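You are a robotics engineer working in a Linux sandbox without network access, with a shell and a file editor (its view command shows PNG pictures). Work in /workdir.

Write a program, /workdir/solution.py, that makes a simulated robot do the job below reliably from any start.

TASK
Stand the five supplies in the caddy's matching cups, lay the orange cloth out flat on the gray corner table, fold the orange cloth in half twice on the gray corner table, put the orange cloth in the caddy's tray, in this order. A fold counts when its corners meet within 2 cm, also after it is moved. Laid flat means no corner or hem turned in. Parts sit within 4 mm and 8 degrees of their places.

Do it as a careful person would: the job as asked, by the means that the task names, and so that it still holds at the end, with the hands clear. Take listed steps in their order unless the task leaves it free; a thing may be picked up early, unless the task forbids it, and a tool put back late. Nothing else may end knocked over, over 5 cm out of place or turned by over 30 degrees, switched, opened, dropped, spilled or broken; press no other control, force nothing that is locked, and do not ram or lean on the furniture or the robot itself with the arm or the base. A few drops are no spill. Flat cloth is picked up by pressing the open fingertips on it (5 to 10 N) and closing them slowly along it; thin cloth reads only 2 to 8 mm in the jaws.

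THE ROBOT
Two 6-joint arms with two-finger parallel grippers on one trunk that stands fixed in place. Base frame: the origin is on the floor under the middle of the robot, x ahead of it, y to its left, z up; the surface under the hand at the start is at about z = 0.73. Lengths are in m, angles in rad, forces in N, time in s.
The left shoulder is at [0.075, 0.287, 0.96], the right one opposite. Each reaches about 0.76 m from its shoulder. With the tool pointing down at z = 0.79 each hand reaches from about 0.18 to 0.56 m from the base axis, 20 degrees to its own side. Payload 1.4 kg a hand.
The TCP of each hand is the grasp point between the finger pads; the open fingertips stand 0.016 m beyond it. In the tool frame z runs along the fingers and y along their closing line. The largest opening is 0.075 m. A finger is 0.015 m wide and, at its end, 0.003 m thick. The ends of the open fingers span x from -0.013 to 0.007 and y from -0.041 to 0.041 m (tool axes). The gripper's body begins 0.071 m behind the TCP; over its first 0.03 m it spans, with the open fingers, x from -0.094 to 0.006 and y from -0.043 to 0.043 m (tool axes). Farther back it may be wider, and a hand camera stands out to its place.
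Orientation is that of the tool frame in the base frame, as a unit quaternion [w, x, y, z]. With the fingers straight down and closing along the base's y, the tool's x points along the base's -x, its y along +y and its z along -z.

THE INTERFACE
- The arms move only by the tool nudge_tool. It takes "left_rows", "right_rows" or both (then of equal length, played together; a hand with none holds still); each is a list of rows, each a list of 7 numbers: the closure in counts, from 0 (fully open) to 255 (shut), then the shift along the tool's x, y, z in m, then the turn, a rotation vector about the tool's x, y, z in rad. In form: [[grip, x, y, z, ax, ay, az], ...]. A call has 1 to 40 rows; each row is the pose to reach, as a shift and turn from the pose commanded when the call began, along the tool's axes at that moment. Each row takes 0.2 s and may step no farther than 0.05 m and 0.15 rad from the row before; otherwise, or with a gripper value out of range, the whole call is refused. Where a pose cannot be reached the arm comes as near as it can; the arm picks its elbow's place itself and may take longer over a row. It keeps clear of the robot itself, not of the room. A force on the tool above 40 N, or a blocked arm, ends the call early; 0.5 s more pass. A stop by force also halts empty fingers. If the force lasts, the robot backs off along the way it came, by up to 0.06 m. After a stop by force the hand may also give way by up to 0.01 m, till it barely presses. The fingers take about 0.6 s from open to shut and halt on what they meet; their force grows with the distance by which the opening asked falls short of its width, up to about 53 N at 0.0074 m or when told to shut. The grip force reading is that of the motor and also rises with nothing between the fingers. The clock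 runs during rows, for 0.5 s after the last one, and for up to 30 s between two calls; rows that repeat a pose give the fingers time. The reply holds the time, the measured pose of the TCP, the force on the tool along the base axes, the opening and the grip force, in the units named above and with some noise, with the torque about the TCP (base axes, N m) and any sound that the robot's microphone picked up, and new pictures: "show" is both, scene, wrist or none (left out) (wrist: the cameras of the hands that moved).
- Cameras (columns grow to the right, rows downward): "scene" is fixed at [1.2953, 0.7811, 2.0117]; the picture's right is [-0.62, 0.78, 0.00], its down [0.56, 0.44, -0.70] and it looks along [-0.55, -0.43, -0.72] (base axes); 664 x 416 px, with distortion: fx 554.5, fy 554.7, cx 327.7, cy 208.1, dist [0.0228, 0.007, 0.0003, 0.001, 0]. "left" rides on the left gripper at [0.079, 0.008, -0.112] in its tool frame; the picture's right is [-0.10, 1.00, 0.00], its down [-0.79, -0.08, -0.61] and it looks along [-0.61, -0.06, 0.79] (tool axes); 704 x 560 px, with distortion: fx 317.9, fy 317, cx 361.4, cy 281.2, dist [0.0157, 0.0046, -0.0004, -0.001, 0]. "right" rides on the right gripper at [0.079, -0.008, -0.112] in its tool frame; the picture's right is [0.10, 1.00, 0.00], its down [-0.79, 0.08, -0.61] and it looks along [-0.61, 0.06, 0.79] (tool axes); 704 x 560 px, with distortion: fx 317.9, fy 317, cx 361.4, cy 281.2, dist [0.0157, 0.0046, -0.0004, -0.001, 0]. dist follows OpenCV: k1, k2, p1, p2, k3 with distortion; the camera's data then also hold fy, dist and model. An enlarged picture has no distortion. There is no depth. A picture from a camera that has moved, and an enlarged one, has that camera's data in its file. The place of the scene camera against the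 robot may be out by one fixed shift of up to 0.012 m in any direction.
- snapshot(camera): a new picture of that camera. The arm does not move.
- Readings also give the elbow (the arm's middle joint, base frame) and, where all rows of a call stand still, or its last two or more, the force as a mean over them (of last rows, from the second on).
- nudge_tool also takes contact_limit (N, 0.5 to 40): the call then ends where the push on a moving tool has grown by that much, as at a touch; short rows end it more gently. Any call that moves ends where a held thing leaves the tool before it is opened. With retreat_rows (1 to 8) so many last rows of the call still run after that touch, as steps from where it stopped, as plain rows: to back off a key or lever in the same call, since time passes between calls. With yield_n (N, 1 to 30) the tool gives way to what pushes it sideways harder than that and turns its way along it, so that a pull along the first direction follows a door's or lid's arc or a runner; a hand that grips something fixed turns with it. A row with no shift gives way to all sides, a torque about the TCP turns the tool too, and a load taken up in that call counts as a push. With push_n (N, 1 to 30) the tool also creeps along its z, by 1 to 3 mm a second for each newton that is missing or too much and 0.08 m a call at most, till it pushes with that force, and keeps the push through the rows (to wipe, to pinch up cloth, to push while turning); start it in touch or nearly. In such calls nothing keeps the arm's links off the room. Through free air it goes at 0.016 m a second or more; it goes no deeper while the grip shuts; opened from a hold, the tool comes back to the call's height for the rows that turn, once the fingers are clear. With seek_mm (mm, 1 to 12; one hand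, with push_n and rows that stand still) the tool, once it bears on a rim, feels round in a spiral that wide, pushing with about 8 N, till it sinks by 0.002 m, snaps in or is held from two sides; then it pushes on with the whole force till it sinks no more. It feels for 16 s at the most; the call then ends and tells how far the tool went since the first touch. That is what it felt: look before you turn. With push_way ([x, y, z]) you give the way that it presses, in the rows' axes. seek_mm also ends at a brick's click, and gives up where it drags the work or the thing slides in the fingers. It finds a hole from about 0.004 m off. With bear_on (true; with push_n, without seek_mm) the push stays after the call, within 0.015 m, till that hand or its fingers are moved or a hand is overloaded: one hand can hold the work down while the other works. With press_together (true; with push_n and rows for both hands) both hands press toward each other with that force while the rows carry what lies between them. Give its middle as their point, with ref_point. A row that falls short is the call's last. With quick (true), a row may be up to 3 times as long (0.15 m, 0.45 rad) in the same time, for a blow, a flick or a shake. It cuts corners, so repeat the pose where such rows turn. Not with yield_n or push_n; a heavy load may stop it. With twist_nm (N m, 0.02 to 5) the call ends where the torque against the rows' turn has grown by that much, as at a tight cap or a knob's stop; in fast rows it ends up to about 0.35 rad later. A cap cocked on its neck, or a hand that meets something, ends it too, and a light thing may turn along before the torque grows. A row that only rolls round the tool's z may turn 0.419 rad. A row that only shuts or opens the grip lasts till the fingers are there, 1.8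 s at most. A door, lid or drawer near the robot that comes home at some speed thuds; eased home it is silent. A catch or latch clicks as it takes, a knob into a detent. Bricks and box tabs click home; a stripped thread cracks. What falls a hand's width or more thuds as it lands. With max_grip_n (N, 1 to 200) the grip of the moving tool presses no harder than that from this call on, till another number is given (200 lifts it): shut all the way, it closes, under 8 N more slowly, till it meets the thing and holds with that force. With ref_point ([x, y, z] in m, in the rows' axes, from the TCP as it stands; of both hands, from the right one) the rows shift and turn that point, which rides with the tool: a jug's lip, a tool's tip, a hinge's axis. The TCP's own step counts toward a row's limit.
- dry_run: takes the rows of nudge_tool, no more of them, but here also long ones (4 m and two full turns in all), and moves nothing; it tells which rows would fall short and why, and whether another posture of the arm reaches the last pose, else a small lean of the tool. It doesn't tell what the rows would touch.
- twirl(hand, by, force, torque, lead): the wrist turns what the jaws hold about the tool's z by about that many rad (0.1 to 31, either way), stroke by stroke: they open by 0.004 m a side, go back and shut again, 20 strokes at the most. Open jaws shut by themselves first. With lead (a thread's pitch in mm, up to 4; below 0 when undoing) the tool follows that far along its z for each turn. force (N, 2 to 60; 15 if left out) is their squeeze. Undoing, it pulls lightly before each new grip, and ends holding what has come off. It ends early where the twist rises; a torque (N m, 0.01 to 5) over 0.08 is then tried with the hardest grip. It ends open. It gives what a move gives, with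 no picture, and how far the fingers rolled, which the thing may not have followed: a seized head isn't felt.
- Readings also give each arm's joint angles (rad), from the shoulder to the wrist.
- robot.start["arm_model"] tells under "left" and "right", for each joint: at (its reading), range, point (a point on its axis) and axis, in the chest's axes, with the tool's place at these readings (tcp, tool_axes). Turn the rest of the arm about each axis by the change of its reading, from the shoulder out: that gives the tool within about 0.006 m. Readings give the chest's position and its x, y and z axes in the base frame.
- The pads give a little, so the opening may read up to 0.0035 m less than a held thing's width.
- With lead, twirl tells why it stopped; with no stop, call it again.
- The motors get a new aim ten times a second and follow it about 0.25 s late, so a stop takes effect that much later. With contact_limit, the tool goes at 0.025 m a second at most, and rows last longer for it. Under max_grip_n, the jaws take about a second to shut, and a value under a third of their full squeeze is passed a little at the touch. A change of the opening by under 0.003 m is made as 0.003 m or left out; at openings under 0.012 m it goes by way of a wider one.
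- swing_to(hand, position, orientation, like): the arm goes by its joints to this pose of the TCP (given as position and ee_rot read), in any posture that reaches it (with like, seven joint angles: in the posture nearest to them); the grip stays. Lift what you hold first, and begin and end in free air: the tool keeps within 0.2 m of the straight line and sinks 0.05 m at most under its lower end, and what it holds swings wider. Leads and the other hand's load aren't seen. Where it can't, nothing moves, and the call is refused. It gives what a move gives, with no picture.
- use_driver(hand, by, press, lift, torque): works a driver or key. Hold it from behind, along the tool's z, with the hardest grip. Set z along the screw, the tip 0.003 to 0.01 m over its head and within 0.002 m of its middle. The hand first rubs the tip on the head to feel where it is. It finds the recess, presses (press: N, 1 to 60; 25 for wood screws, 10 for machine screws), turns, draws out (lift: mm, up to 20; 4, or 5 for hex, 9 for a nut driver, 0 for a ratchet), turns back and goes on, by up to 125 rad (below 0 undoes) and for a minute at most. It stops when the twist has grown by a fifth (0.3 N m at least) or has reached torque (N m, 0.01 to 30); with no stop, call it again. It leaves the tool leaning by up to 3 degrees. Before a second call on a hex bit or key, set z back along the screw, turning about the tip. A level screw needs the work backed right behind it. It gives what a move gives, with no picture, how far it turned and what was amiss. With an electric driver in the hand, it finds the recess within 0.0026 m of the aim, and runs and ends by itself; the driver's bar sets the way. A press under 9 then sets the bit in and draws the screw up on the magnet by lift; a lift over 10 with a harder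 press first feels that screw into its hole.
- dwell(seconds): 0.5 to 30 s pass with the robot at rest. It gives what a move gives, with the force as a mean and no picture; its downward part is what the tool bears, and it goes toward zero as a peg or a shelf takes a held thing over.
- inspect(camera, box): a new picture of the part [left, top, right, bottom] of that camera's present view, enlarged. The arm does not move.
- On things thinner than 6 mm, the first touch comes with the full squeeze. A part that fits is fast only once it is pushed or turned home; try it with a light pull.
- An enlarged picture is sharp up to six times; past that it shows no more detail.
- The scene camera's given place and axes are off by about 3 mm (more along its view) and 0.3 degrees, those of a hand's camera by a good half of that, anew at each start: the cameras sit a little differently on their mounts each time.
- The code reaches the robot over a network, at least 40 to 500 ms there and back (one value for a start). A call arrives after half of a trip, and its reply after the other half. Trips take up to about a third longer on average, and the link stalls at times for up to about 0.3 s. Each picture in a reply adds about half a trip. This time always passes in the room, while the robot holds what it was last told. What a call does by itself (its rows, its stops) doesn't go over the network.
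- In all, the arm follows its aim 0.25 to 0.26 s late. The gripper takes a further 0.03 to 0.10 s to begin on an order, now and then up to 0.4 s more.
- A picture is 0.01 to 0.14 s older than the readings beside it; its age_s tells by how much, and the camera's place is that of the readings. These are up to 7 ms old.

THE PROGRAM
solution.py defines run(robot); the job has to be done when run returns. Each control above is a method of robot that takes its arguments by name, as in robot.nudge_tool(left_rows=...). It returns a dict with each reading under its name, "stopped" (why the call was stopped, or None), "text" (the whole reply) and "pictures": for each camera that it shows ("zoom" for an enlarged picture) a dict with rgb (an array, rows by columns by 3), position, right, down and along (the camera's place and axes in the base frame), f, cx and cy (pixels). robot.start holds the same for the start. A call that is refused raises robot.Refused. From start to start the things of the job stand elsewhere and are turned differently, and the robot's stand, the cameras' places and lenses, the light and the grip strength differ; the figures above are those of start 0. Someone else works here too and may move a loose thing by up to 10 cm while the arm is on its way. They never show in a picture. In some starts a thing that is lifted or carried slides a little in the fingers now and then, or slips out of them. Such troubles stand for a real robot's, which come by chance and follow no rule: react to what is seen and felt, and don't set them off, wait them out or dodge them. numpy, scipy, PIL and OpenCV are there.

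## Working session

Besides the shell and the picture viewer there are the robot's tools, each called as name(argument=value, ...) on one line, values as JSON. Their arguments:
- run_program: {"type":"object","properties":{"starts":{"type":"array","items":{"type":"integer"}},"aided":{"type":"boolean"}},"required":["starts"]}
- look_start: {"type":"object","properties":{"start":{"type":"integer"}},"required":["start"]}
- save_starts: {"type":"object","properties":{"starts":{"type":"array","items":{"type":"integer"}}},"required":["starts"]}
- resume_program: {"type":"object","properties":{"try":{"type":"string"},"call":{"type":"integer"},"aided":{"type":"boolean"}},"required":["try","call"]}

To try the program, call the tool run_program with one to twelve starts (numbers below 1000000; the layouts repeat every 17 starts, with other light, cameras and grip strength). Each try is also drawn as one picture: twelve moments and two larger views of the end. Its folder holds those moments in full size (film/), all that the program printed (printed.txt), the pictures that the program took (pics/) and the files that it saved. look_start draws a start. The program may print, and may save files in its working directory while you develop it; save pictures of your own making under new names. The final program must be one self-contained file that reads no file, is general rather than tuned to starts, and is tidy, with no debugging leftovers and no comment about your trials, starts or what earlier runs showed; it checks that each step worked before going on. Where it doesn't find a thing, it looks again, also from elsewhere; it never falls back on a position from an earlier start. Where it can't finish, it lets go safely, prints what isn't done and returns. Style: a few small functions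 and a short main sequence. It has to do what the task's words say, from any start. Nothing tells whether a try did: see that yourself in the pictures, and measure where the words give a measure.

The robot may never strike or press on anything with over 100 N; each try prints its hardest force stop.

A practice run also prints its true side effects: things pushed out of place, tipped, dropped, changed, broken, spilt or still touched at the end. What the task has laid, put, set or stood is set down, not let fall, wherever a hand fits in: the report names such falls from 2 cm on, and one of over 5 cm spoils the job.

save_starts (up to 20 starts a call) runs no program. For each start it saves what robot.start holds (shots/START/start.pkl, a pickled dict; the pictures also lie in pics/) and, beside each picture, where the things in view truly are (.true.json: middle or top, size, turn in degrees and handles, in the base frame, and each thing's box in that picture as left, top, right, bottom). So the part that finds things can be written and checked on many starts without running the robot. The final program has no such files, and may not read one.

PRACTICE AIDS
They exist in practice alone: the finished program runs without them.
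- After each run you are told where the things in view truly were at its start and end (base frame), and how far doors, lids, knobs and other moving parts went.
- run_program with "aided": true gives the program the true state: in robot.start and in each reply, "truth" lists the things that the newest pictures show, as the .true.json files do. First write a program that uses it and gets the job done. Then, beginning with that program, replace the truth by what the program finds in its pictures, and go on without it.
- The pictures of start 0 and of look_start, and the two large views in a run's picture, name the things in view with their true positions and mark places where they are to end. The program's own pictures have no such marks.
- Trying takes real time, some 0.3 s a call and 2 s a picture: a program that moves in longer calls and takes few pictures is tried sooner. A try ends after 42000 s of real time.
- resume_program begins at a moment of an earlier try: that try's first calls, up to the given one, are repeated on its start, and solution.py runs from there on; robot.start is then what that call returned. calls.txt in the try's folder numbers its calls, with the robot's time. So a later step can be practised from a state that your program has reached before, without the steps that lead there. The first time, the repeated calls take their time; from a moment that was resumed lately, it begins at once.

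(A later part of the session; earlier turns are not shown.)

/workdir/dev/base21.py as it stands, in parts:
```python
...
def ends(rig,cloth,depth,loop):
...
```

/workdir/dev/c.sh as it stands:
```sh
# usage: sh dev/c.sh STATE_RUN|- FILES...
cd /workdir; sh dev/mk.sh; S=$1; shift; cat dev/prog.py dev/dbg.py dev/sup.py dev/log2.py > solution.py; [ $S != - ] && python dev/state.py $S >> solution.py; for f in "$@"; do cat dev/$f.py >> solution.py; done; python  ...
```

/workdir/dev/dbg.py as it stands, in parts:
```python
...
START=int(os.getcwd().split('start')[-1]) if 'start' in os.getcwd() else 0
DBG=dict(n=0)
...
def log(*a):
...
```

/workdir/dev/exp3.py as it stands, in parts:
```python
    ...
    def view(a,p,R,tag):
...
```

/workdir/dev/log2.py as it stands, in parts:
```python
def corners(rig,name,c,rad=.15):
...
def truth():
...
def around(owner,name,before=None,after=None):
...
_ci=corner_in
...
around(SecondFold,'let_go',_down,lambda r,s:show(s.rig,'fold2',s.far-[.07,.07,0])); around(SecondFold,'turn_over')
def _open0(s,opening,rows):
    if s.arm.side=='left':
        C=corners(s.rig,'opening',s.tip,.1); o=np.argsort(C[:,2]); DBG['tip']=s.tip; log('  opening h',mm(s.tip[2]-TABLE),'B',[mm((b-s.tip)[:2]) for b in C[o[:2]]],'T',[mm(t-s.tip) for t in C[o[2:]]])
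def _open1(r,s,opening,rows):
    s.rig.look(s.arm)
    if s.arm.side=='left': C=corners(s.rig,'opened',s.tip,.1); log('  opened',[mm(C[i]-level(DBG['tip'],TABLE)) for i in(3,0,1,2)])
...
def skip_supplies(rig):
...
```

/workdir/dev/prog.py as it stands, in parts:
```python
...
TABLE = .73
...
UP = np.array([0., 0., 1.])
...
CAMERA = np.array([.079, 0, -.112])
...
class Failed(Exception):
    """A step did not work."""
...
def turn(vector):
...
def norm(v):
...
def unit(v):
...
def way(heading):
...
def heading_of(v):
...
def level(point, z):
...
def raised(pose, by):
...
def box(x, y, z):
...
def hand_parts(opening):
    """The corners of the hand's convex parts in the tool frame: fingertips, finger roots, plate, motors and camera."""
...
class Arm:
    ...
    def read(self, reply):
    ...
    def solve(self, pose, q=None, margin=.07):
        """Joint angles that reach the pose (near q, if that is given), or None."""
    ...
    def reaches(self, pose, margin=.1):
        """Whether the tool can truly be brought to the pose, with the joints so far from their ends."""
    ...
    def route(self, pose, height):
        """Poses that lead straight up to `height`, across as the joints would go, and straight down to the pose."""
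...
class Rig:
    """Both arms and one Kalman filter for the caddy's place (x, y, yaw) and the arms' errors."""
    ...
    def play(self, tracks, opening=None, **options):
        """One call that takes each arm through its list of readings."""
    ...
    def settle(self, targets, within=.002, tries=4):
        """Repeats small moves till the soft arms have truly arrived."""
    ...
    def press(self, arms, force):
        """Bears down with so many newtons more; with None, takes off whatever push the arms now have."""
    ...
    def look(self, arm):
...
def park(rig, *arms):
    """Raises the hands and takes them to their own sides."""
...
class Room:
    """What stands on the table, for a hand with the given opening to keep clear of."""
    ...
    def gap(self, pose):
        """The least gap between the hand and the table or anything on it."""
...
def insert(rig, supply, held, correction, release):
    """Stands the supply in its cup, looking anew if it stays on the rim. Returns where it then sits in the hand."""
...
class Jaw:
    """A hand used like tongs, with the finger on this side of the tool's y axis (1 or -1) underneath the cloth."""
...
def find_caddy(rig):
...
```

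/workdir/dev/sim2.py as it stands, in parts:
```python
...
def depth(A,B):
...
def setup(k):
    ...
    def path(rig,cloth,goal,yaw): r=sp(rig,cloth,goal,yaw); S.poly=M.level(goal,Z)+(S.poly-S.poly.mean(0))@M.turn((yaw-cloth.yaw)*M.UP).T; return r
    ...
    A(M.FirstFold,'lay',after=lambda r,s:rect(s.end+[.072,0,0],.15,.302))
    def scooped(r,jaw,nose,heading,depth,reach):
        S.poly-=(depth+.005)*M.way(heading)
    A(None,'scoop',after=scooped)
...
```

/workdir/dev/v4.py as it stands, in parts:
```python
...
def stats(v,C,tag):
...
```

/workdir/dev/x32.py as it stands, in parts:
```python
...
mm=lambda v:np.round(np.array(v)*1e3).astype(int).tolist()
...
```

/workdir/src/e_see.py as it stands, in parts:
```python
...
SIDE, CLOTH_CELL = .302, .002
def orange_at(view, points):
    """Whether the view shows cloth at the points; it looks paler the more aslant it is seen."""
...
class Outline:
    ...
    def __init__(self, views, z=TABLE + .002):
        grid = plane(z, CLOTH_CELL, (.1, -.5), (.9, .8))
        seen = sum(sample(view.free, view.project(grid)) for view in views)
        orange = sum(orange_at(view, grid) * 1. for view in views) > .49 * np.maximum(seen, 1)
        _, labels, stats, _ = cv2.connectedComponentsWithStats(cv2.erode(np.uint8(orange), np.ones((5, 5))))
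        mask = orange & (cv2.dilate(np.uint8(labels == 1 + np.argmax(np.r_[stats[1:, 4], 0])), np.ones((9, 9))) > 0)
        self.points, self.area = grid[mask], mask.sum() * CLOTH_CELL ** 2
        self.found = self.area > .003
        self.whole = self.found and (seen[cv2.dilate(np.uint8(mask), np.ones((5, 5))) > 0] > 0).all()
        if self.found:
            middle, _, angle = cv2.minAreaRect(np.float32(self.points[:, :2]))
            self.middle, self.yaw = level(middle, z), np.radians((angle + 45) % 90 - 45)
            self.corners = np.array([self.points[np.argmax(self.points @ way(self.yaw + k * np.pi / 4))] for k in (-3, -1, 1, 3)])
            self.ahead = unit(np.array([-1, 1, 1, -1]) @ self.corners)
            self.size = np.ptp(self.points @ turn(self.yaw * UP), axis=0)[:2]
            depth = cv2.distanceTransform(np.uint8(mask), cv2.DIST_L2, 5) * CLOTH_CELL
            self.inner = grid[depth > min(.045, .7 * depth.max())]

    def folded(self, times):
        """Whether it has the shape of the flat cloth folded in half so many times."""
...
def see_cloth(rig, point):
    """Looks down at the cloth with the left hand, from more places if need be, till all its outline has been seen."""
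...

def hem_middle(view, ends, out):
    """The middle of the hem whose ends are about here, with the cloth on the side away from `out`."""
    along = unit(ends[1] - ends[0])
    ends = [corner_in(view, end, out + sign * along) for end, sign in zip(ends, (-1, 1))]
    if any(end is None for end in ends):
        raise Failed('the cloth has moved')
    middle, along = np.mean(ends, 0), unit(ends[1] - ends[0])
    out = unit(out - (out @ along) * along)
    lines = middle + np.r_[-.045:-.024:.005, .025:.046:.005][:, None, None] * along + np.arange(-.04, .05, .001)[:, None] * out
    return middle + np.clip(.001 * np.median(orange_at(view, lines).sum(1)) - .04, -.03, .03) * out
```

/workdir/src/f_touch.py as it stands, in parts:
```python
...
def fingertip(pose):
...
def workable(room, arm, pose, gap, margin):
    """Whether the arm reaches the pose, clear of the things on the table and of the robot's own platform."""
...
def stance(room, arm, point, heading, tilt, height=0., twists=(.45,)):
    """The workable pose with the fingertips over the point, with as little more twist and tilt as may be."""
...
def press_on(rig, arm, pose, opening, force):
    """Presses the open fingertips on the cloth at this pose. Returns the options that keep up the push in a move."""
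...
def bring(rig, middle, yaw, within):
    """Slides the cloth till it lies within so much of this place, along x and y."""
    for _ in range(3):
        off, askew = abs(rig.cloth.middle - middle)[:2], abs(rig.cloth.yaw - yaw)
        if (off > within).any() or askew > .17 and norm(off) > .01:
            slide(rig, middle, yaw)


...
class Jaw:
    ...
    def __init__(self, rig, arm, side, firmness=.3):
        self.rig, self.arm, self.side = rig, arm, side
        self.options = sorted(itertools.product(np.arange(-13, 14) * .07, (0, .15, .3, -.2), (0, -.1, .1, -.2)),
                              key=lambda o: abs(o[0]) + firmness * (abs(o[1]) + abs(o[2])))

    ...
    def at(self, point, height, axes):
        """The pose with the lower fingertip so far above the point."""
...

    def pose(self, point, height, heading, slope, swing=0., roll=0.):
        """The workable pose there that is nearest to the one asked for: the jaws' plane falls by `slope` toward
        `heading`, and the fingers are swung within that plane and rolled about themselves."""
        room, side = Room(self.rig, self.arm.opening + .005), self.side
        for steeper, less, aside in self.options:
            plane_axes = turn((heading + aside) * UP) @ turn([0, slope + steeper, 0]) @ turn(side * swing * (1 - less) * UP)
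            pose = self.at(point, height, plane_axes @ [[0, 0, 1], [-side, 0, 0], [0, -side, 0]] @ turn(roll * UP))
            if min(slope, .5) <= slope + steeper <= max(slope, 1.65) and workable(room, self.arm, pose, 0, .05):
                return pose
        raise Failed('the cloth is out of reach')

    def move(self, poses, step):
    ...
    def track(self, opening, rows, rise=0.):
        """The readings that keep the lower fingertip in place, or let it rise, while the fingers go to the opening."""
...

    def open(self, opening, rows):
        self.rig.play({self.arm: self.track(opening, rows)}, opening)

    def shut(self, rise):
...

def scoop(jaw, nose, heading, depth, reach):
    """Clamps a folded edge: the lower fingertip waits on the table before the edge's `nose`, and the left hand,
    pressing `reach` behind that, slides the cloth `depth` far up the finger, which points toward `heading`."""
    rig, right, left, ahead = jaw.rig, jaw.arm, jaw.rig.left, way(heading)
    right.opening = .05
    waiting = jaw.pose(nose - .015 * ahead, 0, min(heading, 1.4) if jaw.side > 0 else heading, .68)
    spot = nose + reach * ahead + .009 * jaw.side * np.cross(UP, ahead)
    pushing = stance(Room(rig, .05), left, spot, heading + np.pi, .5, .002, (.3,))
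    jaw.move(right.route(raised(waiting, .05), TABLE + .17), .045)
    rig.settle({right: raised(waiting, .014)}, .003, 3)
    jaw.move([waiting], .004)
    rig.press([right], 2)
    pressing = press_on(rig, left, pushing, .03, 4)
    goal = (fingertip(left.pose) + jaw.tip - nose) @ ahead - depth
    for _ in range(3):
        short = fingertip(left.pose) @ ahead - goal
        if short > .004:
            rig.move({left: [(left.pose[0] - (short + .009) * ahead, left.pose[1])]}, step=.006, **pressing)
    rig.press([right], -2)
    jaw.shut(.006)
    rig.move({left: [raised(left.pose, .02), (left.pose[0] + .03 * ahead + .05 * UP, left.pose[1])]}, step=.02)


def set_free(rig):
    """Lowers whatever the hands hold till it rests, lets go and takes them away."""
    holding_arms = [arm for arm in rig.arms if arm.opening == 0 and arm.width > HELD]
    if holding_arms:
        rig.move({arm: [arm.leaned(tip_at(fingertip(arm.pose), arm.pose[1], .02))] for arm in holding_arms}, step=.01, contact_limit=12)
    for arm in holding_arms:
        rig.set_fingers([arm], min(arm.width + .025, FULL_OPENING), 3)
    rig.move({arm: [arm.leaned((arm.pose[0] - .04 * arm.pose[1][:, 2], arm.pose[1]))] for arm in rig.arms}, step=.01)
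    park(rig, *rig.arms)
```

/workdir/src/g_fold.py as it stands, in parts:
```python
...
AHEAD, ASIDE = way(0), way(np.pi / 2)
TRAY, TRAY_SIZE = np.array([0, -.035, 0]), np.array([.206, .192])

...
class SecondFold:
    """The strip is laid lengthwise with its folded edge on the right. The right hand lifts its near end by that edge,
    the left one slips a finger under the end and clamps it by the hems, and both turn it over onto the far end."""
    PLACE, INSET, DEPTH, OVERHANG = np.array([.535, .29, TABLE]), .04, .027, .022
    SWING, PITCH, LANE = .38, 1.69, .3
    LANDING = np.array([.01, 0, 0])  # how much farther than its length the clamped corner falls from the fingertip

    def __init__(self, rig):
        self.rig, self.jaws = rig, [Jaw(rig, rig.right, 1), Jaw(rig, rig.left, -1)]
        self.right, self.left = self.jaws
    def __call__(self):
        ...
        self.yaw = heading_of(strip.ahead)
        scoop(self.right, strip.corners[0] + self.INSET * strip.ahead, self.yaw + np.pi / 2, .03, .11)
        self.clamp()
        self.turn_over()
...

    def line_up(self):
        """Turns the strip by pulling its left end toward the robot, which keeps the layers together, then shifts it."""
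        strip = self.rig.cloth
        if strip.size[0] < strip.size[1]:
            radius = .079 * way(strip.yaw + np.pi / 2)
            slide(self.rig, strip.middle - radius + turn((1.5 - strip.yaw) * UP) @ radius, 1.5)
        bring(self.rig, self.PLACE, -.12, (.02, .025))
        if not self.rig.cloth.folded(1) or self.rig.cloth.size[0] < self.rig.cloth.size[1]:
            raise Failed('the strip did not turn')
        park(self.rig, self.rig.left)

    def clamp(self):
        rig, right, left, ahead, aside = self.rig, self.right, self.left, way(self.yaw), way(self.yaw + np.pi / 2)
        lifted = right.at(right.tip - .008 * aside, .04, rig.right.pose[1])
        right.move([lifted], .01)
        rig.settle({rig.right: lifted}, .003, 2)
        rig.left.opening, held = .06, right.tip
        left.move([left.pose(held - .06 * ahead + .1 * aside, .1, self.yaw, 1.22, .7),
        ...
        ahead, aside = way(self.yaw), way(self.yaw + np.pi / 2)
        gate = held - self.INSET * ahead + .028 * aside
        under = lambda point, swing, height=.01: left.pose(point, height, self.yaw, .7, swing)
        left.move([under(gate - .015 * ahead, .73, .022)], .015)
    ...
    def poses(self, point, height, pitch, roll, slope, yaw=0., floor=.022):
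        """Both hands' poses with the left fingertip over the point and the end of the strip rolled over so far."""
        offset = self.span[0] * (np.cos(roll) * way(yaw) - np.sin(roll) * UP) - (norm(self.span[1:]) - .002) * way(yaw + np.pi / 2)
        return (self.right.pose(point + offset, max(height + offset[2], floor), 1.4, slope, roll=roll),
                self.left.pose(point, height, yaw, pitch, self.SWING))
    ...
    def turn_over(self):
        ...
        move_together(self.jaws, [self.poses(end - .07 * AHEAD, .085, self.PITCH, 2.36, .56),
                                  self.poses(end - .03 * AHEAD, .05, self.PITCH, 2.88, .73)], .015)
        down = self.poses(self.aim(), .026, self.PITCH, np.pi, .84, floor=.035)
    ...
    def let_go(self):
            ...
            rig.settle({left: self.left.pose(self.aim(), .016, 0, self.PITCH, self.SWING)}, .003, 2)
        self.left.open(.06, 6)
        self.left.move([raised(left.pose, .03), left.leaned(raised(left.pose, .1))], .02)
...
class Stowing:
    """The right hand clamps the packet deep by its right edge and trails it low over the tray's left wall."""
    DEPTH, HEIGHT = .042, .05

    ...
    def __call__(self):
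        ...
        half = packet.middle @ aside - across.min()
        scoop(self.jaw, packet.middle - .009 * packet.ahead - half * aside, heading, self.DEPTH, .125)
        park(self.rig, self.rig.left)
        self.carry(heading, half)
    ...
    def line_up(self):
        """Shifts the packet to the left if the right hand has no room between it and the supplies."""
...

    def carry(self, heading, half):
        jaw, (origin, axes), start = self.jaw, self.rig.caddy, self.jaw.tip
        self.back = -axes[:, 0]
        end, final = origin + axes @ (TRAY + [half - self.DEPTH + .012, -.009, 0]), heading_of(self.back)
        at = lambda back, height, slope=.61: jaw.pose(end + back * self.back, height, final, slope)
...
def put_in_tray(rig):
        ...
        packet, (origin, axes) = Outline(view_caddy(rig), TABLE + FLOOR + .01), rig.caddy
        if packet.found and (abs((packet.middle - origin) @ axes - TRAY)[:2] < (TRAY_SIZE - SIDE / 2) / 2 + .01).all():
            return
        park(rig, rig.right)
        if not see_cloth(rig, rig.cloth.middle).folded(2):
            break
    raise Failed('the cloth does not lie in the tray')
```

View /workdir/dev/s1.png

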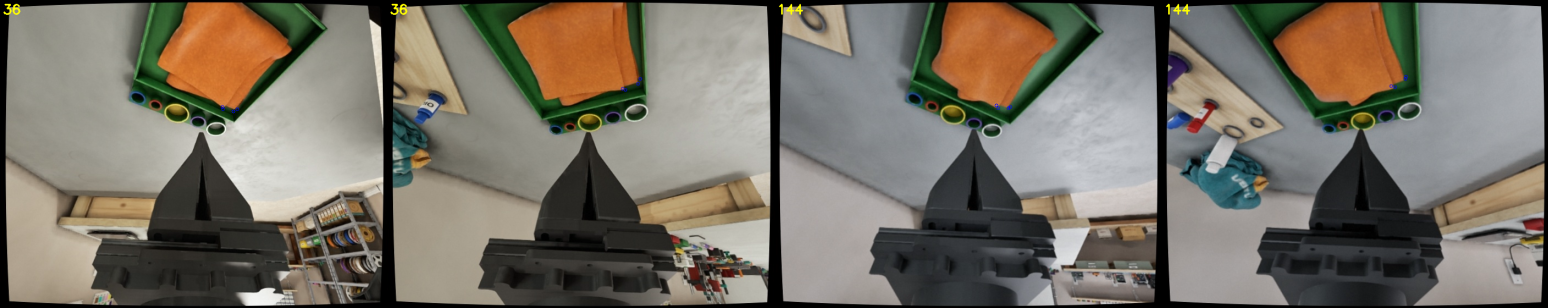

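```bash
cd /workdir && cp -r src dev/old/src035 && python - <<'E'
import re
def sub(f,a,b,n=1):
    s=open(f).read(); assert s.count(a)>=1,(f,a); open(f,'w').write(s.replace(a,b) if n==0 else s.replace(a,b,n))
f='src/e_see.py'
sub(f,"""        _, labels, stats, _ = cv2.connectedComponentsWithStats(cv2.erode(np.uint8(orange), np.ones((5, 5))))
        mask = orange & (cv2.dilate(np.uint8(labels == 1 + np.argmax(np.r_[stats[1:, 4], 0])), np.ones((9, 9))) > 0)
        self.points, self.area = grid[mask], mask.sum() * CLOTH_CELL ** 2
        self.found = self.area > .003
""","""        labels = cv2.connectedComponents(cv2.erode(np.uint8(orange), np.ones((5, 5))))[1]
        steepness = np.max([unit(view.eye - grid)[..., 2] for view in views], 0)  # far-off wood looks orange too
        sizes = np.bincount(labels.ravel(), steepness.ravel() ** 3, 2)[1:] * CLOTH_CELL ** 2
        mask = orange & (cv2.dilate(np.uint8(labels == 1 + sizes.argmax()), np.ones((9, 9))) > 0)
        self.points, self.area, self.found = grid[mask], mask.sum() * CLOTH_CELL ** 2, sizes.max() > .002
""")
sub(f,'''def hem_middle(view''','''def edge_in(view, near, out, offsets):
    """The point on the cloth's edge that faces `out` near the given one, going by lines so far to the left of it."""
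    lines = level(near, TABLE + .003) + offsets[:, None, None] * np.cross(UP, out) + np.arange(-.04, .04, .001)[:, None] * out
    beyond = .001 * np.median(orange_at(view, lines).sum(1)) - .04
    if abs(beyond) > .03:
        raise Failed('the cloth has moved')
    return near + beyond * out


def hem_middle(view''')
sub(f,"""    middle, along = np.mean(ends, 0), unit(ends[1] - ends[0])
    out = unit(out - (out @ along) * along)
    lines = middle + np.r_[-.045:-.024:.005, .025:.046:.005][:, None, None] * along + np.arange(-.04, .05, .001)[:, None] * out
    return middle + np.clip(.001 * np.median(orange_at(view, lines).sum(1)) - .04, -.03, .03) * out
""","""    along = unit(ends[1] - ends[0])
    return edge_in(view, np.mean(ends, 0), unit(out - (out @ along) * along), np.r_[-.045:-.024:.005, .025:.046:.005])
""")
f='src/f_touch.py'
s=open(f).read(); i=s.index('def scoop('); j=s.index('def set_free')
s=s[:i]+'''def scoop(jaw, nose, heading, depth, spot):
    """Clamps a folded edge: the lower fingertip waits on the table before the edge's `nose`, and the left hand,
    pressing on `spot`, slides the cloth `depth` far up the finger, which points toward `heading`."""
    rig, right, left, ahead = jaw.rig, jaw.arm, jaw.rig.left, way(heading)
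    right.opening = .05
    waiting = jaw.pose(nose - .015 * ahead, 0, min(heading, 1.4) if jaw.side > 0 else heading, .68)
    pushing = stance(Room(rig, .05), left, spot, heading + np.pi, .5, .002, (.3,))
    jaw.move(right.route(raised(waiting, .05), TABLE + .17), .045)
    rig.settle({right: raised(waiting, .014)}, .003, 3)
    jaw.move([waiting], .004)
    rig.press([right], 2)
    nose = edge_in(rig.look(right), jaw.tip + .02 * ahead, -ahead, jaw.side * np.arange(0, .025, .005))
    pressing = press_on(rig, left, pushing, .03, 4)
    goal = (fingertip(left.pose) + jaw.tip - nose) @ ahead - depth
    for _ in range(3):
        short = fingertip(left.pose) @ ahead - goal
        if short > .003:
            rig.move({left: [(left.pose[0] - (short + .005) * ahead, left.pose[1])]}, step=.005, **pressing)
    rig.press([right], -2)
    jaw.shut(.006)
    rig.move({left: [raised(left.pose, .02), (left.pose[0] + .03 * ahead + .05 * UP, left.pose[1])]}, step=.02)


'''+s[j:]
s=s.replace('''    def open(self, opening, rows):
        self.rig.play({self.arm: self.track(opening, rows)}, opening)''','''    def open(self, opening, rows, rise=0.):
        self.rig.play({self.arm: self.track(opening, rows, rise)}, opening)''')
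s=s.replace("askew > .17 and","askew > .22 and")
open(f,'w').write(s)
f='src/g_fold.py'
sub(f,"np.array([.535, .29, TABLE]), .04, .027, .022\n    SWING, PITCH, LANE = .38, 1.69, .3\n","np.array([.535, .29, TABLE]), .03, .033, .022\n    SWING, PITCH, LANE, LEAD, BITE = .38, 1.69, .3, .015, .02\n")
sub(f,"""        scoop(self.right, strip.corners[0] + self.INSET * strip.ahead, self.yaw + np.pi / 2, .03, .11)
""","""        nose = strip.corners[0] + self.INSET * strip.ahead
        scoop(self.right, nose, self.yaw + np.pi / 2, self.BITE, nose + .008 * strip.ahead + .11 * np.cross(UP, strip.ahead))
""")
sub(f,"bring(self.rig, self.PLACE, -.12, (.02, .025))","bring(self.rig, self.PLACE, 0, (.02, .025))")
sub(f,"lifted = right.at(right.tip - .008 * aside, .04, rig.right.pose[1])","lifted = right.pose(right.tip - .006 * aside, .048, 1.4, .6, roll=.25)")
sub(f,"rig.left.opening, held = .06, right.tip","rig.left.opening, held = .07, right.tip")
sub(f,"gate = held - self.INSET * ahead + .028 * aside","gate = held - self.INSET * ahead + .027 * aside")
sub(f,"height=.01: left.pose","height=.009: left.pose")
sub(f,"""        offset = self.span[0] * (np.cos(roll) * way(yaw) - np.sin(roll) * UP) - (norm(self.span[1:]) - .002) * way(yaw + np.pi / 2)
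""","""        offset = self.span[0] * (np.cos(roll) * way(yaw) - np.sin(roll) * UP) + self.LEAD * roll / np.pi * way(yaw)
        offset -= np.sqrt((norm(self.span) - .002) ** 2 - offset @ offset) * way(yaw + np.pi / 2)
""")
sub(f,"self.left.open(.06, 6)","self.left.open(.06, 6, .008)")
sub(f,"DEPTH, HEIGHT = .042, .05","DEPTH, HEIGHT = .02, .05")
sub(f,"clamps the packet deep by its right edge","clamps the packet by its right edge")
sub(f,"""        scoop(self.jaw, packet.middle - .009 * packet.ahead - half * aside, heading, self.DEPTH, .125)
""","""        scoop(self.jaw, packet.middle - .009 * packet.ahead - half * aside, heading, self.DEPTH, packet.middle + .035 * aside)
""")
sub(f,"[half - self.DEPTH + .012, -.009, 0]","[half - self.DEPTH - .005, -.014, 0]")
s=open(f).read(); i=s.index('    def line_up(self):\n        """Shifts the packet'); j=s.index('    def carry(')
s=s[:i]+'''    def line_up(self):
        """Shifts the packet if the right hand has no room between it and the supplies."""
        rig, packet, room = self.rig, self.rig.cloth, Room(self.rig, .055)
        rig.right.opening, axes = .05, self.jaw.axes(heading_of(packet.ahead) + np.pi / 2, .68)
        for shift in sorted(box((0, -.04, -.08), (0, .03, .06, .09), [0]), key=norm):
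            pose = self.jaw.at(packet.middle + shift - .1 * np.cross(UP, packet.ahead), 0, axes)
            if workable(room, rig.right, pose, 0, .05) and room.gap(raised(pose, .02)) > .004:
                bring(rig, packet.middle + shift, packet.yaw, .02)
                break
        park(rig, rig.left)

'''+s[j:]
s=s.replace("""        if packet.found and (abs((packet.middle - origin) @ axes - TRAY)[:2] < (TRAY_SIZE - SIDE / 2) / 2 + .01).all():
            return
        park(rig, rig.right)
        if not see_cloth(rig, rig.cloth.middle).folded(2):
            break
""","""        off = abs((packet.middle - origin) @ axes - TRAY)[:2].max() if packet.found else np.inf
        if off < .04:
            return
        park(rig, rig.right)
        if off < .2 or not see_cloth(rig, rig.cloth.middle).folded(2):
            break
""").replace("TRAY, TRAY_SIZE = np.array([0, -.035, 0]), np.array([.206, .192])","TRAY = np.array([0, -.035, 0])")
open(f,'w').write(s)
f='src/f_touch.py'
sub(f,'''    def pose(self, point, height, heading, slope, swing=0., roll=0.):
        """The workable pose there that is nearest to the one asked for: the jaws' plane falls by `slope` toward
        `heading`, and the fingers are swung within that plane and rolled about themselves."""
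        room, side = Room(self.rig, self.arm.opening + .005), self.side
        for steeper, less, aside in self.options:
            plane_axes = turn((heading + aside) * UP) @ turn([0, slope + steeper, 0]) @ turn(side * swing * (1 - less) * UP)
            pose = self.at(point, height, plane_axes @ [[0, 0, 1], [-side, 0, 0], [0, -side, 0]] @ turn(roll * UP))
''','''    def axes(self, heading, slope, swing=0., roll=0.):
        """The jaws' plane falls by `slope` toward `heading`; the fingers are swung within it and rolled about themselves."""
        plane_axes = turn(heading * UP) @ turn([0, slope, 0]) @ turn(self.side * swing * UP)
        return plane_axes @ [[0, 0, 1], [-self.side, 0, 0], [0, -self.side, 0]] @ turn(roll * UP)

    def pose(self, point, height, heading, slope, swing=0., roll=0.):
        """The workable pose there that is nearest to the one asked for."""
        room = Room(self.rig, self.arm.opening + .005)
        for steeper, less, aside in self.options:
            pose = self.at(point, height, self.axes(heading + aside, slope + steeper, swing * (1 - less), roll))
''')
f='dev/log2.py'
sub(f,"def _open0(s,opening,rows):","def _open0(s,opening,rows,*a):"); sub(f,"def _open1(r,s,opening,rows):","def _open1(r,s,opening,rows,*a):")
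open(f,'a').write('''
def _pinched(r,s):
    rig=s.rig; o=[]
    for arm in rig.right,rig.left:
        v=rig.look(arm); C=truth(); t=fingertip(arm.pose); out=np.cross(UP,rig.cloth.ahead)*(1 if arm is rig.left else -1)
        E=[_ci(v,t+.018*out+k*.135*rig.cloth.ahead,out+k*rig.cloth.ahead) for k in(-1,1)]; o.append([None if e is None else mm((e-t)[:2]) for e in E])
    log(' pinched',*o)
around(FirstFold,'take',after=_pinched)
def _laid(s):
    s.rig.look(s.rig.left); C=corners(s.rig,'laid',s.end+[.07,0,0],.2); log(' held',[mm((C[i]-C[j])[:2]) for i,j in((1,2),(0,3))])
around(FirstFold,'let_go',_laid)
around(None,'edge_in',after=lambda r,v,near,out,o:len(o)<8 and log('  gap',mm((r-near)@-out+.02)))
''')
sub('dev/sim2.py',"def scooped(r,jaw,nose,heading,depth,reach):\n        S.poly-=(depth+.005)","def scooped(r,jaw,nose,heading,depth,reach):\n        S.poly-=(depth+.012)")
E
cat > dev/exp27.py <<'E'
stand_supplies=skip_supplies; DBG['cap']=560
_v=START//17
SecondFold.LEAD=(.01,.022)[_v%2]; Stowing.DEPTH=(.016,.021,.026)[_v%3]
E
sh dev/c.sh - exp27 && python dev/x32.py && python dev/sim2.py $(seq 0 16)
```

```text
undefined STATE in resumed
0 ([13, 0, 14], [151, 169], 21)
18 ([11, 19, 14], [162, 157], 21)
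36 ([-7, 10, 14], [152, 173], 23)
90 ([-9, 23, 14], [157, 162], 23)
108 ([-6, 6, 14], [155, 174], 24)
126 ([18, 19, 14], [160, 156], 22)
144 ([6, 17, 14], [156, 162], 22)
162 ([-5, 16, 14], [146, 166], 23)
180 ([5, 6, 14], [148, 173], 24)
198 ([-7, 11, 14], [146, 164], 23)
Done.
0 249 [] [(3, 2, 4, 151), (3, 2, 4, 151), (6, 4, 3, 153)] [] slides 6 ['r4 r4', '', '']    2.0 r6
Done.
1 248 [] [(3, 2, 4, 150), (3, 2, 4, 150), (6, 4, 3, 153)] [] slides 6 ['r4 r4', '', '']    2.0 r6
Done.
2 251 [] [(3, 2, 4, 152), (3, 2, 4, 153), (6, 4, 3, 155)] [] slides 6 ['r4 r4', '', '']    2.0 r4
Done.
3 251 [] [(3, 2, 4, 152), (3, 2, 4, 153), (6, 4, 3, 155)] [] slides 6 ['r4 r4', '', '']    2.0 r4
Done.
4 263 [] [(3, 2, 4, 148), (4, 2, 4, 149), (7, 4, 3, 151)] [] slides 7 ['r4 r8 r12 r12', '', '']    2.0 
Done.
5 248 [] [(3, 2, 4, 149), (3, 2, 4, 150), (6, 4, 3, 152)] [] slides 6 ['r4 r4', '', '']    2.0 r6
Done.
6 263 [] [(3, 2, 4, 148), (4, 2, 4, 149), (7, 4, 3, 151)] [] slides 7 ['r4 r8 r12 r12', '', '']    2.0 
Done.
7 264 [] [(3, 2, 4, 148), (3, 2, 4, 149), (6, 4, 3, 151)] [] slides 7 ['r4 r4', '', '']    2.0 r7
Done.
8 248 [] [(3, 2, 4, 149), (3, 2, 4, 150), (6, 4, 3, 152)] [] slides 6 ['r4 r4', '', '']    2.0 r11
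Done.
9 265 [] [(3, 2, 4, 150), (3, 2, 4, 150), (6, 4, 3, 153)] [] slides 7 ['r4 r4', '', '']    2.0 r12
Done.
10 248 [] [(3, 2, 4, 149), (3, 2, 4, 150), (6, 4, 3, 152)] [] slides 6 ['r4 r4', '', '']    2.0 
Done.
11 252 [] [(3, 2, 4, 152), (4, 2, 4, 153), (7, 4, 3, 155)] [] slides 6 ['r4 r4', '', '']    2.0 r4 r6 r6 r49
Done.
12 248 [] [(3, 2, 4, 150), (3, 2, 4, 150), (6, 4, 3, 152)] [] slides 6 ['r4 r4', '', '']    2.0 
Done.
13 252 [] [(3, 2, 4, 153), (3, 2, 4, 154), (6, 4, 3, 156)] [] slides 6 ['r4 r4', '', '']    2.0 
Done.
14 248 [] [(3, 2, 4, 150), (3, 2, 4, 150), (6, 4, 3, 152)] [] slides 6 ['r4 r4', '', '']    2.0 r6 r6
Done.
15 249 [] [(3, 2, 4, 150), (4, 2, 4, 151), (7, 4, 3, 153)] [] slides 6 ['r4 r4', '', '']    2.0 
Done.
16 249 [] [(2, 2, 4, 151), (3, 2, 4, 151), (6, 4, 3, 153)] [] slides 6 ['r4 r4', '', '']    2.0 
```

```bash
cd /workdir && python dev/sim2.py 11 | cut -c1-220; sed -n '/14[5-9]\.\|15[0-6]\./p' /tmp/sim_start11/trace.txt | cut -c1-250 | head -20; tail -14 /tmp/sim_start11/trace.txt | cut -c1-200
```

```text
Done.
11 252 [] [(3, 2, 4, 152), (4, 2, 4, 153), (7, 4, 3, 155)] [] slides 6 ['r4 r4', '', '']    2.0 r4 r6 r6 r49
14 see [306,308] a92 [433,300] -3 [0] 
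32 see [306,307] a93 [401,220] -9 [0] 
32 OK lay_flat
48  took [2.0,2.0] [300,300]
50  pinched [None,None] [[-144,40],[151,-9]]
59  laid [2.0,2.0] r4 r4
60  held [[0,-302],[0,-302]]
75 see [152,302] a46 [458,227] 0 [1] [[0,-302],[0,-302]]
75 OK fold_once
100 see [304,154] a46 [380,153] -4 [1] [[301,-21],[301,-21]]
119 see [304,152] a46 [536,290] 0 [1] [[302,-1],[302,-1]]
131   gap 10
147  scoop 2.0 tip [-1,-10,11] moved [[0,0],[0,0],[0,0],[0,0]] 
161  traced tip [418,310,9] -1 A [[-34,23,-7],[-35,-127,-7]]
165  clamped [2.0,2.0] yaw -1 flap [33,22] span [-8,-109,22] A [[-39,23,-24],[-37,-127,-24]] 
170   aim far [499,322] go [131,0] h 100 T [[175,22,-98],[-5,22,-98]] ci [[3,0],[-1,0],[1,-1],[-2,0],[1,-4],None,[2,-1],[-1,0]] [2.0,2.0] 
173   aim far [499,323] go [30,1] h 50 T [[74,22,-48],[-106,22,-48]] ci [[-1,1]] [2.0,2.0] 
180   aim far [500,323] go [1,-1] h 26 T [[44,21,-24],[-136,21,-24]] ci [[0,0]] [22.0,2.0] 
182   aim far [499,323] go [-1,1] h 16 T [[44,22,-14],[-136,22,-14]] ci [[-1,1]] [22.0,2.0] 
182   opening h 16 B [[-136,-133],[44,-133]] T [[44,22,-14],[-136,22,-14]]
184   opened [[-136,22,2],[-136,-133,2],[44,-133,2],[44,22,2]]
190 fold2 =237/237 [[-90,78,2],[-90,-78,2],[90,-78,2],[90,78,2]] top 0
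193 see [146,160] a23 [425,248] 0 [2] =215/215
193 OK fold_again
208   gap 13
223  scoop 2.0 tip [-2,-10,11] moved [[0,0],[0,0],[0,0],[0,0]] 
238  in =215/215 [[-73,80,2],[-73,-80,2],[73,-80,2],[73,80,2]] top 0
238    2.0 r4 r6 r6 r49
244 tray =215/215 [[78,75,2],[-67,85,2],[-78,-75,2],[67,-85,2]] top 0
244  K [0,0,2]
250 OK put_in_tray
83 145.7 {'max_grip_n': 200, 'right_rows': 2} | r [0.406 0.199 0.754] q[ 0.93  1.03  1.6  -0.35  1.21 -1.88] w0.002 F[-0.2, -0.1, 0.2] 
84 147.2 {'left_rows': 5} | l [0.423 0.325 0.798] q[-0.18  0.59  1.81  0.84  1.08 -1.79] w0.03 F[-0.1, 0.4, -0.8] 
85 148.5 {'right_rows': 4} | r [0.407 0.193 0.792] q[ 0.92  0.92  1.68 -0.39  1.18 -1.61] w0.002 F[-0.2, -0.1, 0.2] 
86 150.6 {'left_rows': 8} | l [0.366 0.269 0.807] q[-0.21  0.2   2.79 -0.42  0.73 -1.82] w0.07 F[-0.1, 0.4, -0.8] 
87 151.29999999999998 {'show': 'wrist', 'left_rows': 1} | l [0.366 0.269 0.807] q[-0.21  0.2   2.79 -0.42  0.73 -1.82] w0.07 F[-0.1, 0.4, -0.8] 
88 152.39999999999998 {'left_rows': 3} | l [0.381 0.237 0.791] q[-0.08  0.49  2.86 -1.03  0.77 -1.66] w0.07 F[-0.1, 0.4, -0.8] 
89 153.09999999999997 {'left_rows': 1} | l [0.381 0.236 0.778] q[-0.08  0.59  2.85 -1.12  0.77 -1.66] w0.07 F[-0.1, 0.4, -0.8] 
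90 155.19999999999996 {'left_rows': 8} | l [0.425 0.236 0.778] q[-0.06  0.6   2.68 -0.97  0.78 -1.64] w0.07 F[-0.1, 0.4, -0.8] 
91 155.89999999999995 {'show': 'wrist', 'left_rows': 1} | l [0.425 0.236 0.778] q[-0.06  0.6   2.68 -0.97  0.78 -1.64] w0.07 F[-0.1, 0.4, -0.8] 
141 228.6999999999997 {'right_rows': 4} | r [0.42  0.147 0.793] q[0.65 1.07 1.32 0.02 0.85 0.92] w0.002 F[-0.2, -0.1, 0.2] 
142 231.99999999999972 {'right_rows': 14} | r [ 0.289 -0.064  0.793] q[ 0.35  0.53  2.49 -0.42  0.72  0.67] w0.002 F[-0.2, -0.1, 0.2] 
143 233.89999999999972 {'right_rows': 7} | r [ 0.283 -0.163  0.793] q[ 0.    0.54  2.36  0.27  0.6  -0.04] w0.002 F[-0.2, -0.1, 0.2] 
144 237.39999999999972 {'right_rows': 15} | r [ 0.277 -0.239  0.76 ] q[0.22 0.4  2.35 0.42 1.62 0.49] w0.002 F[-0.2, -0.1, 0.2] 
145 238.0999999999997 {'show': 'wrist', 'right_rows': 1} | r [ 0.277 -0.239  0.76 ] q[0.22 0.4  2.35 0.42 1.62 0.49] w0.002 F[-0.2, -0.1, 0.2] 
146 239.39999999999972 {'right_rows': 4} | r [ 0.282 -0.222  0.759] q[0.28 0.42 2.31 0.43 1.62 0.55] w0.04 F[-0.2, -0.1, 0.2] 
147 240.0999999999997 {'show': 'wrist', 'right_rows': 1} | r [ 0.282 -0.222  0.759] q[0.28 0.42 2.31 0.43 1.62 0.55] w0.04 F[-0.2, -0.1, 0.2] 
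148 242.39999999999972 {'right_rows': 9} | r [ 0.279 -0.266  0.776] q[0.12 0.33 2.35 0.48 1.63 0.39] w0.04 F[-0.2, -0.1, 0.2] 
149 244.49999999999972 {'right_rows': 8} | r [ 0.279 -0.271  0.908] q[0.1  0.02 2.09 1.05 1.63 0.37] w0.04 F[-0.2, -0.1, 0.2] 
150 246.79999999999973 {'right_rows': 9} | r [ 0.275 -0.217  0.939] q[ 0.37 -0.26  2.2   0.89  1.58  0.04] w0.002 F[-0.2, -0.1, 0.2] 
151 247.49999999999972 {'show': 'wrist', 'right_rows': 1} | r [ 0.275 -0.217  0.939] q[ 0.37 -0.26  2.2   0.89  1.58  0.04] w0.002 F[-0.2, -0.1, 0.2] 
152 249.5999999999997 {'right_rows': 8} | r [ 0.28  -0.151  0.939] q[ 0.62 -0.07  2.03  1.03  1.84  1.07] w0.002 F[-0.2, -0.1, 0.2] 
153 250.2999999999997 {'show': 'wrist', 'right_rows': 1} | r [ 0.28  -0.151  0.939] q[ 0.62 -0.07  2.03  1.03  1.84  1.07] w0.002 F[-0.2, -0.1, 0.2] 
154 252.3999999999997 {'left_rows': 8, 'right_rows': 8} | l [0.28 0.42 1.02] q[-0.43  0.07  1.58  1.48  1.57 -0.43] w0.03 F[-0.1, 0.4, -0.8] | r [ 0.28  -0.419  1.02 ] q[-0.42  0.08  1.58  1.48  1.57 
```

```bash
cd /workdir && cat > dev/x33.py <<'E'
import sys; sys.path.insert(0,'/workdir/dev')
from sim2 import *
M,S=setup(11); rig=M.Rig(S); M.find_caddy(rig); M.skip_supplies(rig); o,a=rig.caddy; J=M.Jaw(rig,rig.right,-1); rig.right.opening=0
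print(rig.right.limits.T)
end=o+a@(M.TRAY+[.062,-.014,0]); room=M.Room(rig,.005); h=M.heading_of(-a[:,0])
for aside in 0,.1,.2,-.1:
  for sl in .65,.79,.95:
    p=J.at(end,.014,J.axes(h+aside,sl)); print(aside,sl,(p[0]+M.CAMERA@p[1].T).round(3),round(room.gap(M.raised(p,.005)),3),rig.right.solve(p,margin=0))
# clearance at the gate
R,L=M.Jaw(rig,rig.right,1),M.Jaw(rig,rig.left,-1)
def shapes(p,w): return [p[0]+q@p[1].T for q in M.hand_parts(w)]
held=np.array([.415,.2,.73])
for lift,slope,roll,inset,gate,op,swing in [(.04,.68,0,.04,.028,.06,.73),(.048,.6,.25,.03,.027,.07,.73),(.048,.6,0,.03,.027,.07,.73),(.048,.68,0,.03,.027,.07,.73),(.048,.6,.15,.03,.03,.065,.73),(.048,.6,.25,.03,.03,.065,.8),(.05,.6,.15,.03,.03,.065,.8),(.05,.6,.15,.03,.03,.065,.87)]:
    rig.left.opening=op; r=shapes(R.at(held,lift,R.axes(1.4,slope,0,roll)),.003); out=[]
    for pt,hh,sl,sw in ((held+[-.065,.06,0],.04,.84,.7),(held+[-inset-.015,gate,0],.022,.7,swing),(held+[-inset-.015,gate,0],.009,.7,swing),(held+[-inset+.029,gate,0],.009,.7,swing)):
        p=L.at(pt,hh,L.axes(0,sl,sw)); l=shapes(p,op); out.append((*min((round(1e3*depth(p_,q)),i,j) for i,p_ in enumerate(r) for j,q in enumerate(l)),int(rig.left.reaches(p,.05))))
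    print(lift,slope,roll,inset,gate,op,swing,out)
E
python dev/x33.py
```

```text
[[-2.583 -1.536  0.38  -1.536  0.035 -2.059]
 [ 3.019  2.059  3.054  1.536  3.107  2.059]]
0 0.65 [ 0.19  -0.339  0.825] 0.015 [-0.35   0.713  2.268  0.509  0.7   -0.443]
0 0.79 [ 0.191 -0.327  0.838] 0.021 [-0.286  0.603  2.341  0.407  0.813 -0.3  ]
0 0.95 [ 0.192 -0.311  0.851] 0.028 [-0.2    0.5    2.396  0.337  0.956 -0.159]
0.1 0.65 [ 0.2   -0.347  0.825] 0.015 [-0.316  0.749  2.189  0.623  0.725 -0.538]
0.1 0.79 [ 0.199 -0.335  0.838] 0.021 [-0.257  0.637  2.27   0.508  0.829 -0.393]
0.1 0.95 [ 0.199 -0.318  0.851] 0.027 [-0.175  0.53   2.338  0.418  0.965 -0.25 ]
0.2 0.65 [ 0.21  -0.353  0.825] 0.015 [-0.282  0.785  2.114  0.727  0.753 -0.625]
0.2 0.79 [ 0.209 -0.341  0.838] 0.02 [-0.226  0.67   2.203  0.601  0.85  -0.482]
0.2 0.95 [ 0.207 -0.325  0.851] 0.026 [-0.148  0.56   2.282  0.494  0.977 -0.338]
-0.1 0.65 [ 0.181 -0.331  0.825] 0.014 [-0.381  0.677  2.351  0.383  0.679 -0.341]
-0.1 0.79 [ 0.183 -0.319  0.838] 0.019 [-0.313  0.569  2.414  0.299  0.8   -0.2  ]
-0.1 0.95 [ 0.186 -0.303  0.851] 0.024 [-0.223  0.47   2.456  0.253  0.951 -0.065]
0.04 0.68 0 0.04 0.028 0.06 0.73 [(32, 4, 3, 1), (12, 4, 2, 1), (7, 4, 2, 1), (11, 3, 3, 1)]
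0.048 0.6 0.25 0.03 0.027 0.07 0.73 [(28, 4, 2, 1), (2, 4, 2, 1), (3, 4, 2, 1), (6, 3, 4, 1)]
0.048 0.6 0 0.03 0.027 0.07 0.73 [(36, 4, 3, 1), (14, 4, 4, 1), (13, 4, 2, 1), (12, 3, 3, 1)]
0.048 0.68 0 0.03 0.027 0.07 0.73 [(34, 4, 3, 1), (10, 4, 4, 1), (8, 4, 2, 1), (10, 3, 4, 1)]
0.048 0.6 0.15 0.03 0.03 0.065 0.73 [(33, 4, 2, 1), (8, 4, 2, 1), (9, 4, 2, 1), (11, 3, 4, 1)]
0.048 0.6 0.25 0.03 0.03 0.065 0.8 [(25, 4, 2, 1), (9, 4, 2, 1), (10, 1, 0, 1), (15, 3, 4, 1)]
0.05 0.6 0.15 0.03 0.03 0.065 0.8 [(32, 4, 2, 1), (13, 4, 2, 1), (11, 1, 0, 1), (18, 3, 4, 1)]
0.05 0.6 0.15 0.03 0.03 0.065 0.87 [(32, 4, 2, 1), (19, 1, 0, 1), (11, 1, 0, 1), (21, 0, 1, 1)]
```

```bash
cd /workdir && python - <<'E'
def sub(f,a,b,n=1):
    s=open(f).read(); assert s.count(a)>=1,(f,a); open(f,'w').write(s.replace(a,b) if n==0 else s.replace(a,b,n))
sub('src/f_touch.py',"(0, -.1, .1, -.2))","(0, -.1, .1, -.2, .2, .3))")
f='src/g_fold.py'
sub(f,".048, 1.4, .6, roll=.25)",".05, 1.4, .6, roll=.15)"); sub(f,"held = .07,","held = .065,"); sub(f,".027 * aside",".029 * aside"); sub(f,", .73",", .79",0)
sub(f,"self.PITCH, 2.88, .79)","self.PITCH, 2.88, .73)")
E
grep -n "\.79" src/g_fold.py; cat > dev/sub.py <<'E'
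def sub(f,a,b,n=1):
    f=f if '/' in f else __import__('glob').glob(f'/workdir/src/{f}_*.py')[0]
    s=open(f).read(); assert s.count(a)>=1,(f,a); open(f,'w').write(s.replace(a,b) if n==0 else s.replace(a,b,n))
def cut(f,a,b,new):
    f=f if '/' in f else __import__('glob').glob(f'/workdir/src/{f}_*.py')[0]
    s=open(f).read(); i=s.index(a); j=s.index(b,i) if b else len(s); open(f,'w').write(s[:i]+new+s[j:])
E
sh dev/c.sh - exp27; python dev/sim2.py 11 4 9
```

```text
123:        left.move([under(gate - .015 * ahead, .79, .022)], .015)
124:        rig.settle({rig.left: under(gate - .015 * ahead, .79)})
125:        left.move([under(gate + (self.DEPTH - .004) * ahead, .79)], .006)
154:                                  self.poses(lane(.31), .08, 1.22, .79, .49), drawn, drawn,
212:        paths = [jaw.pose(start, self.HEIGHT, heading, .61)], [halfway, at(.19, self.HEIGHT)], [at(.09, self.HEIGHT)], [at(.03, .035), at(0, .014, .79)]
undefined STATE in resumed
Done.
11 251 [] [] [] slides 6 ['r4 r4', '', '']    2.0 r4 r6 r6 r11
Done.
4 263 [] [] [] slides 7 ['r4 r8 r12 r12', '', '']    2.0 
Done.
9 265 [] [] [] slides 7 ['r4 r4', '', '']    2.0 r14
```

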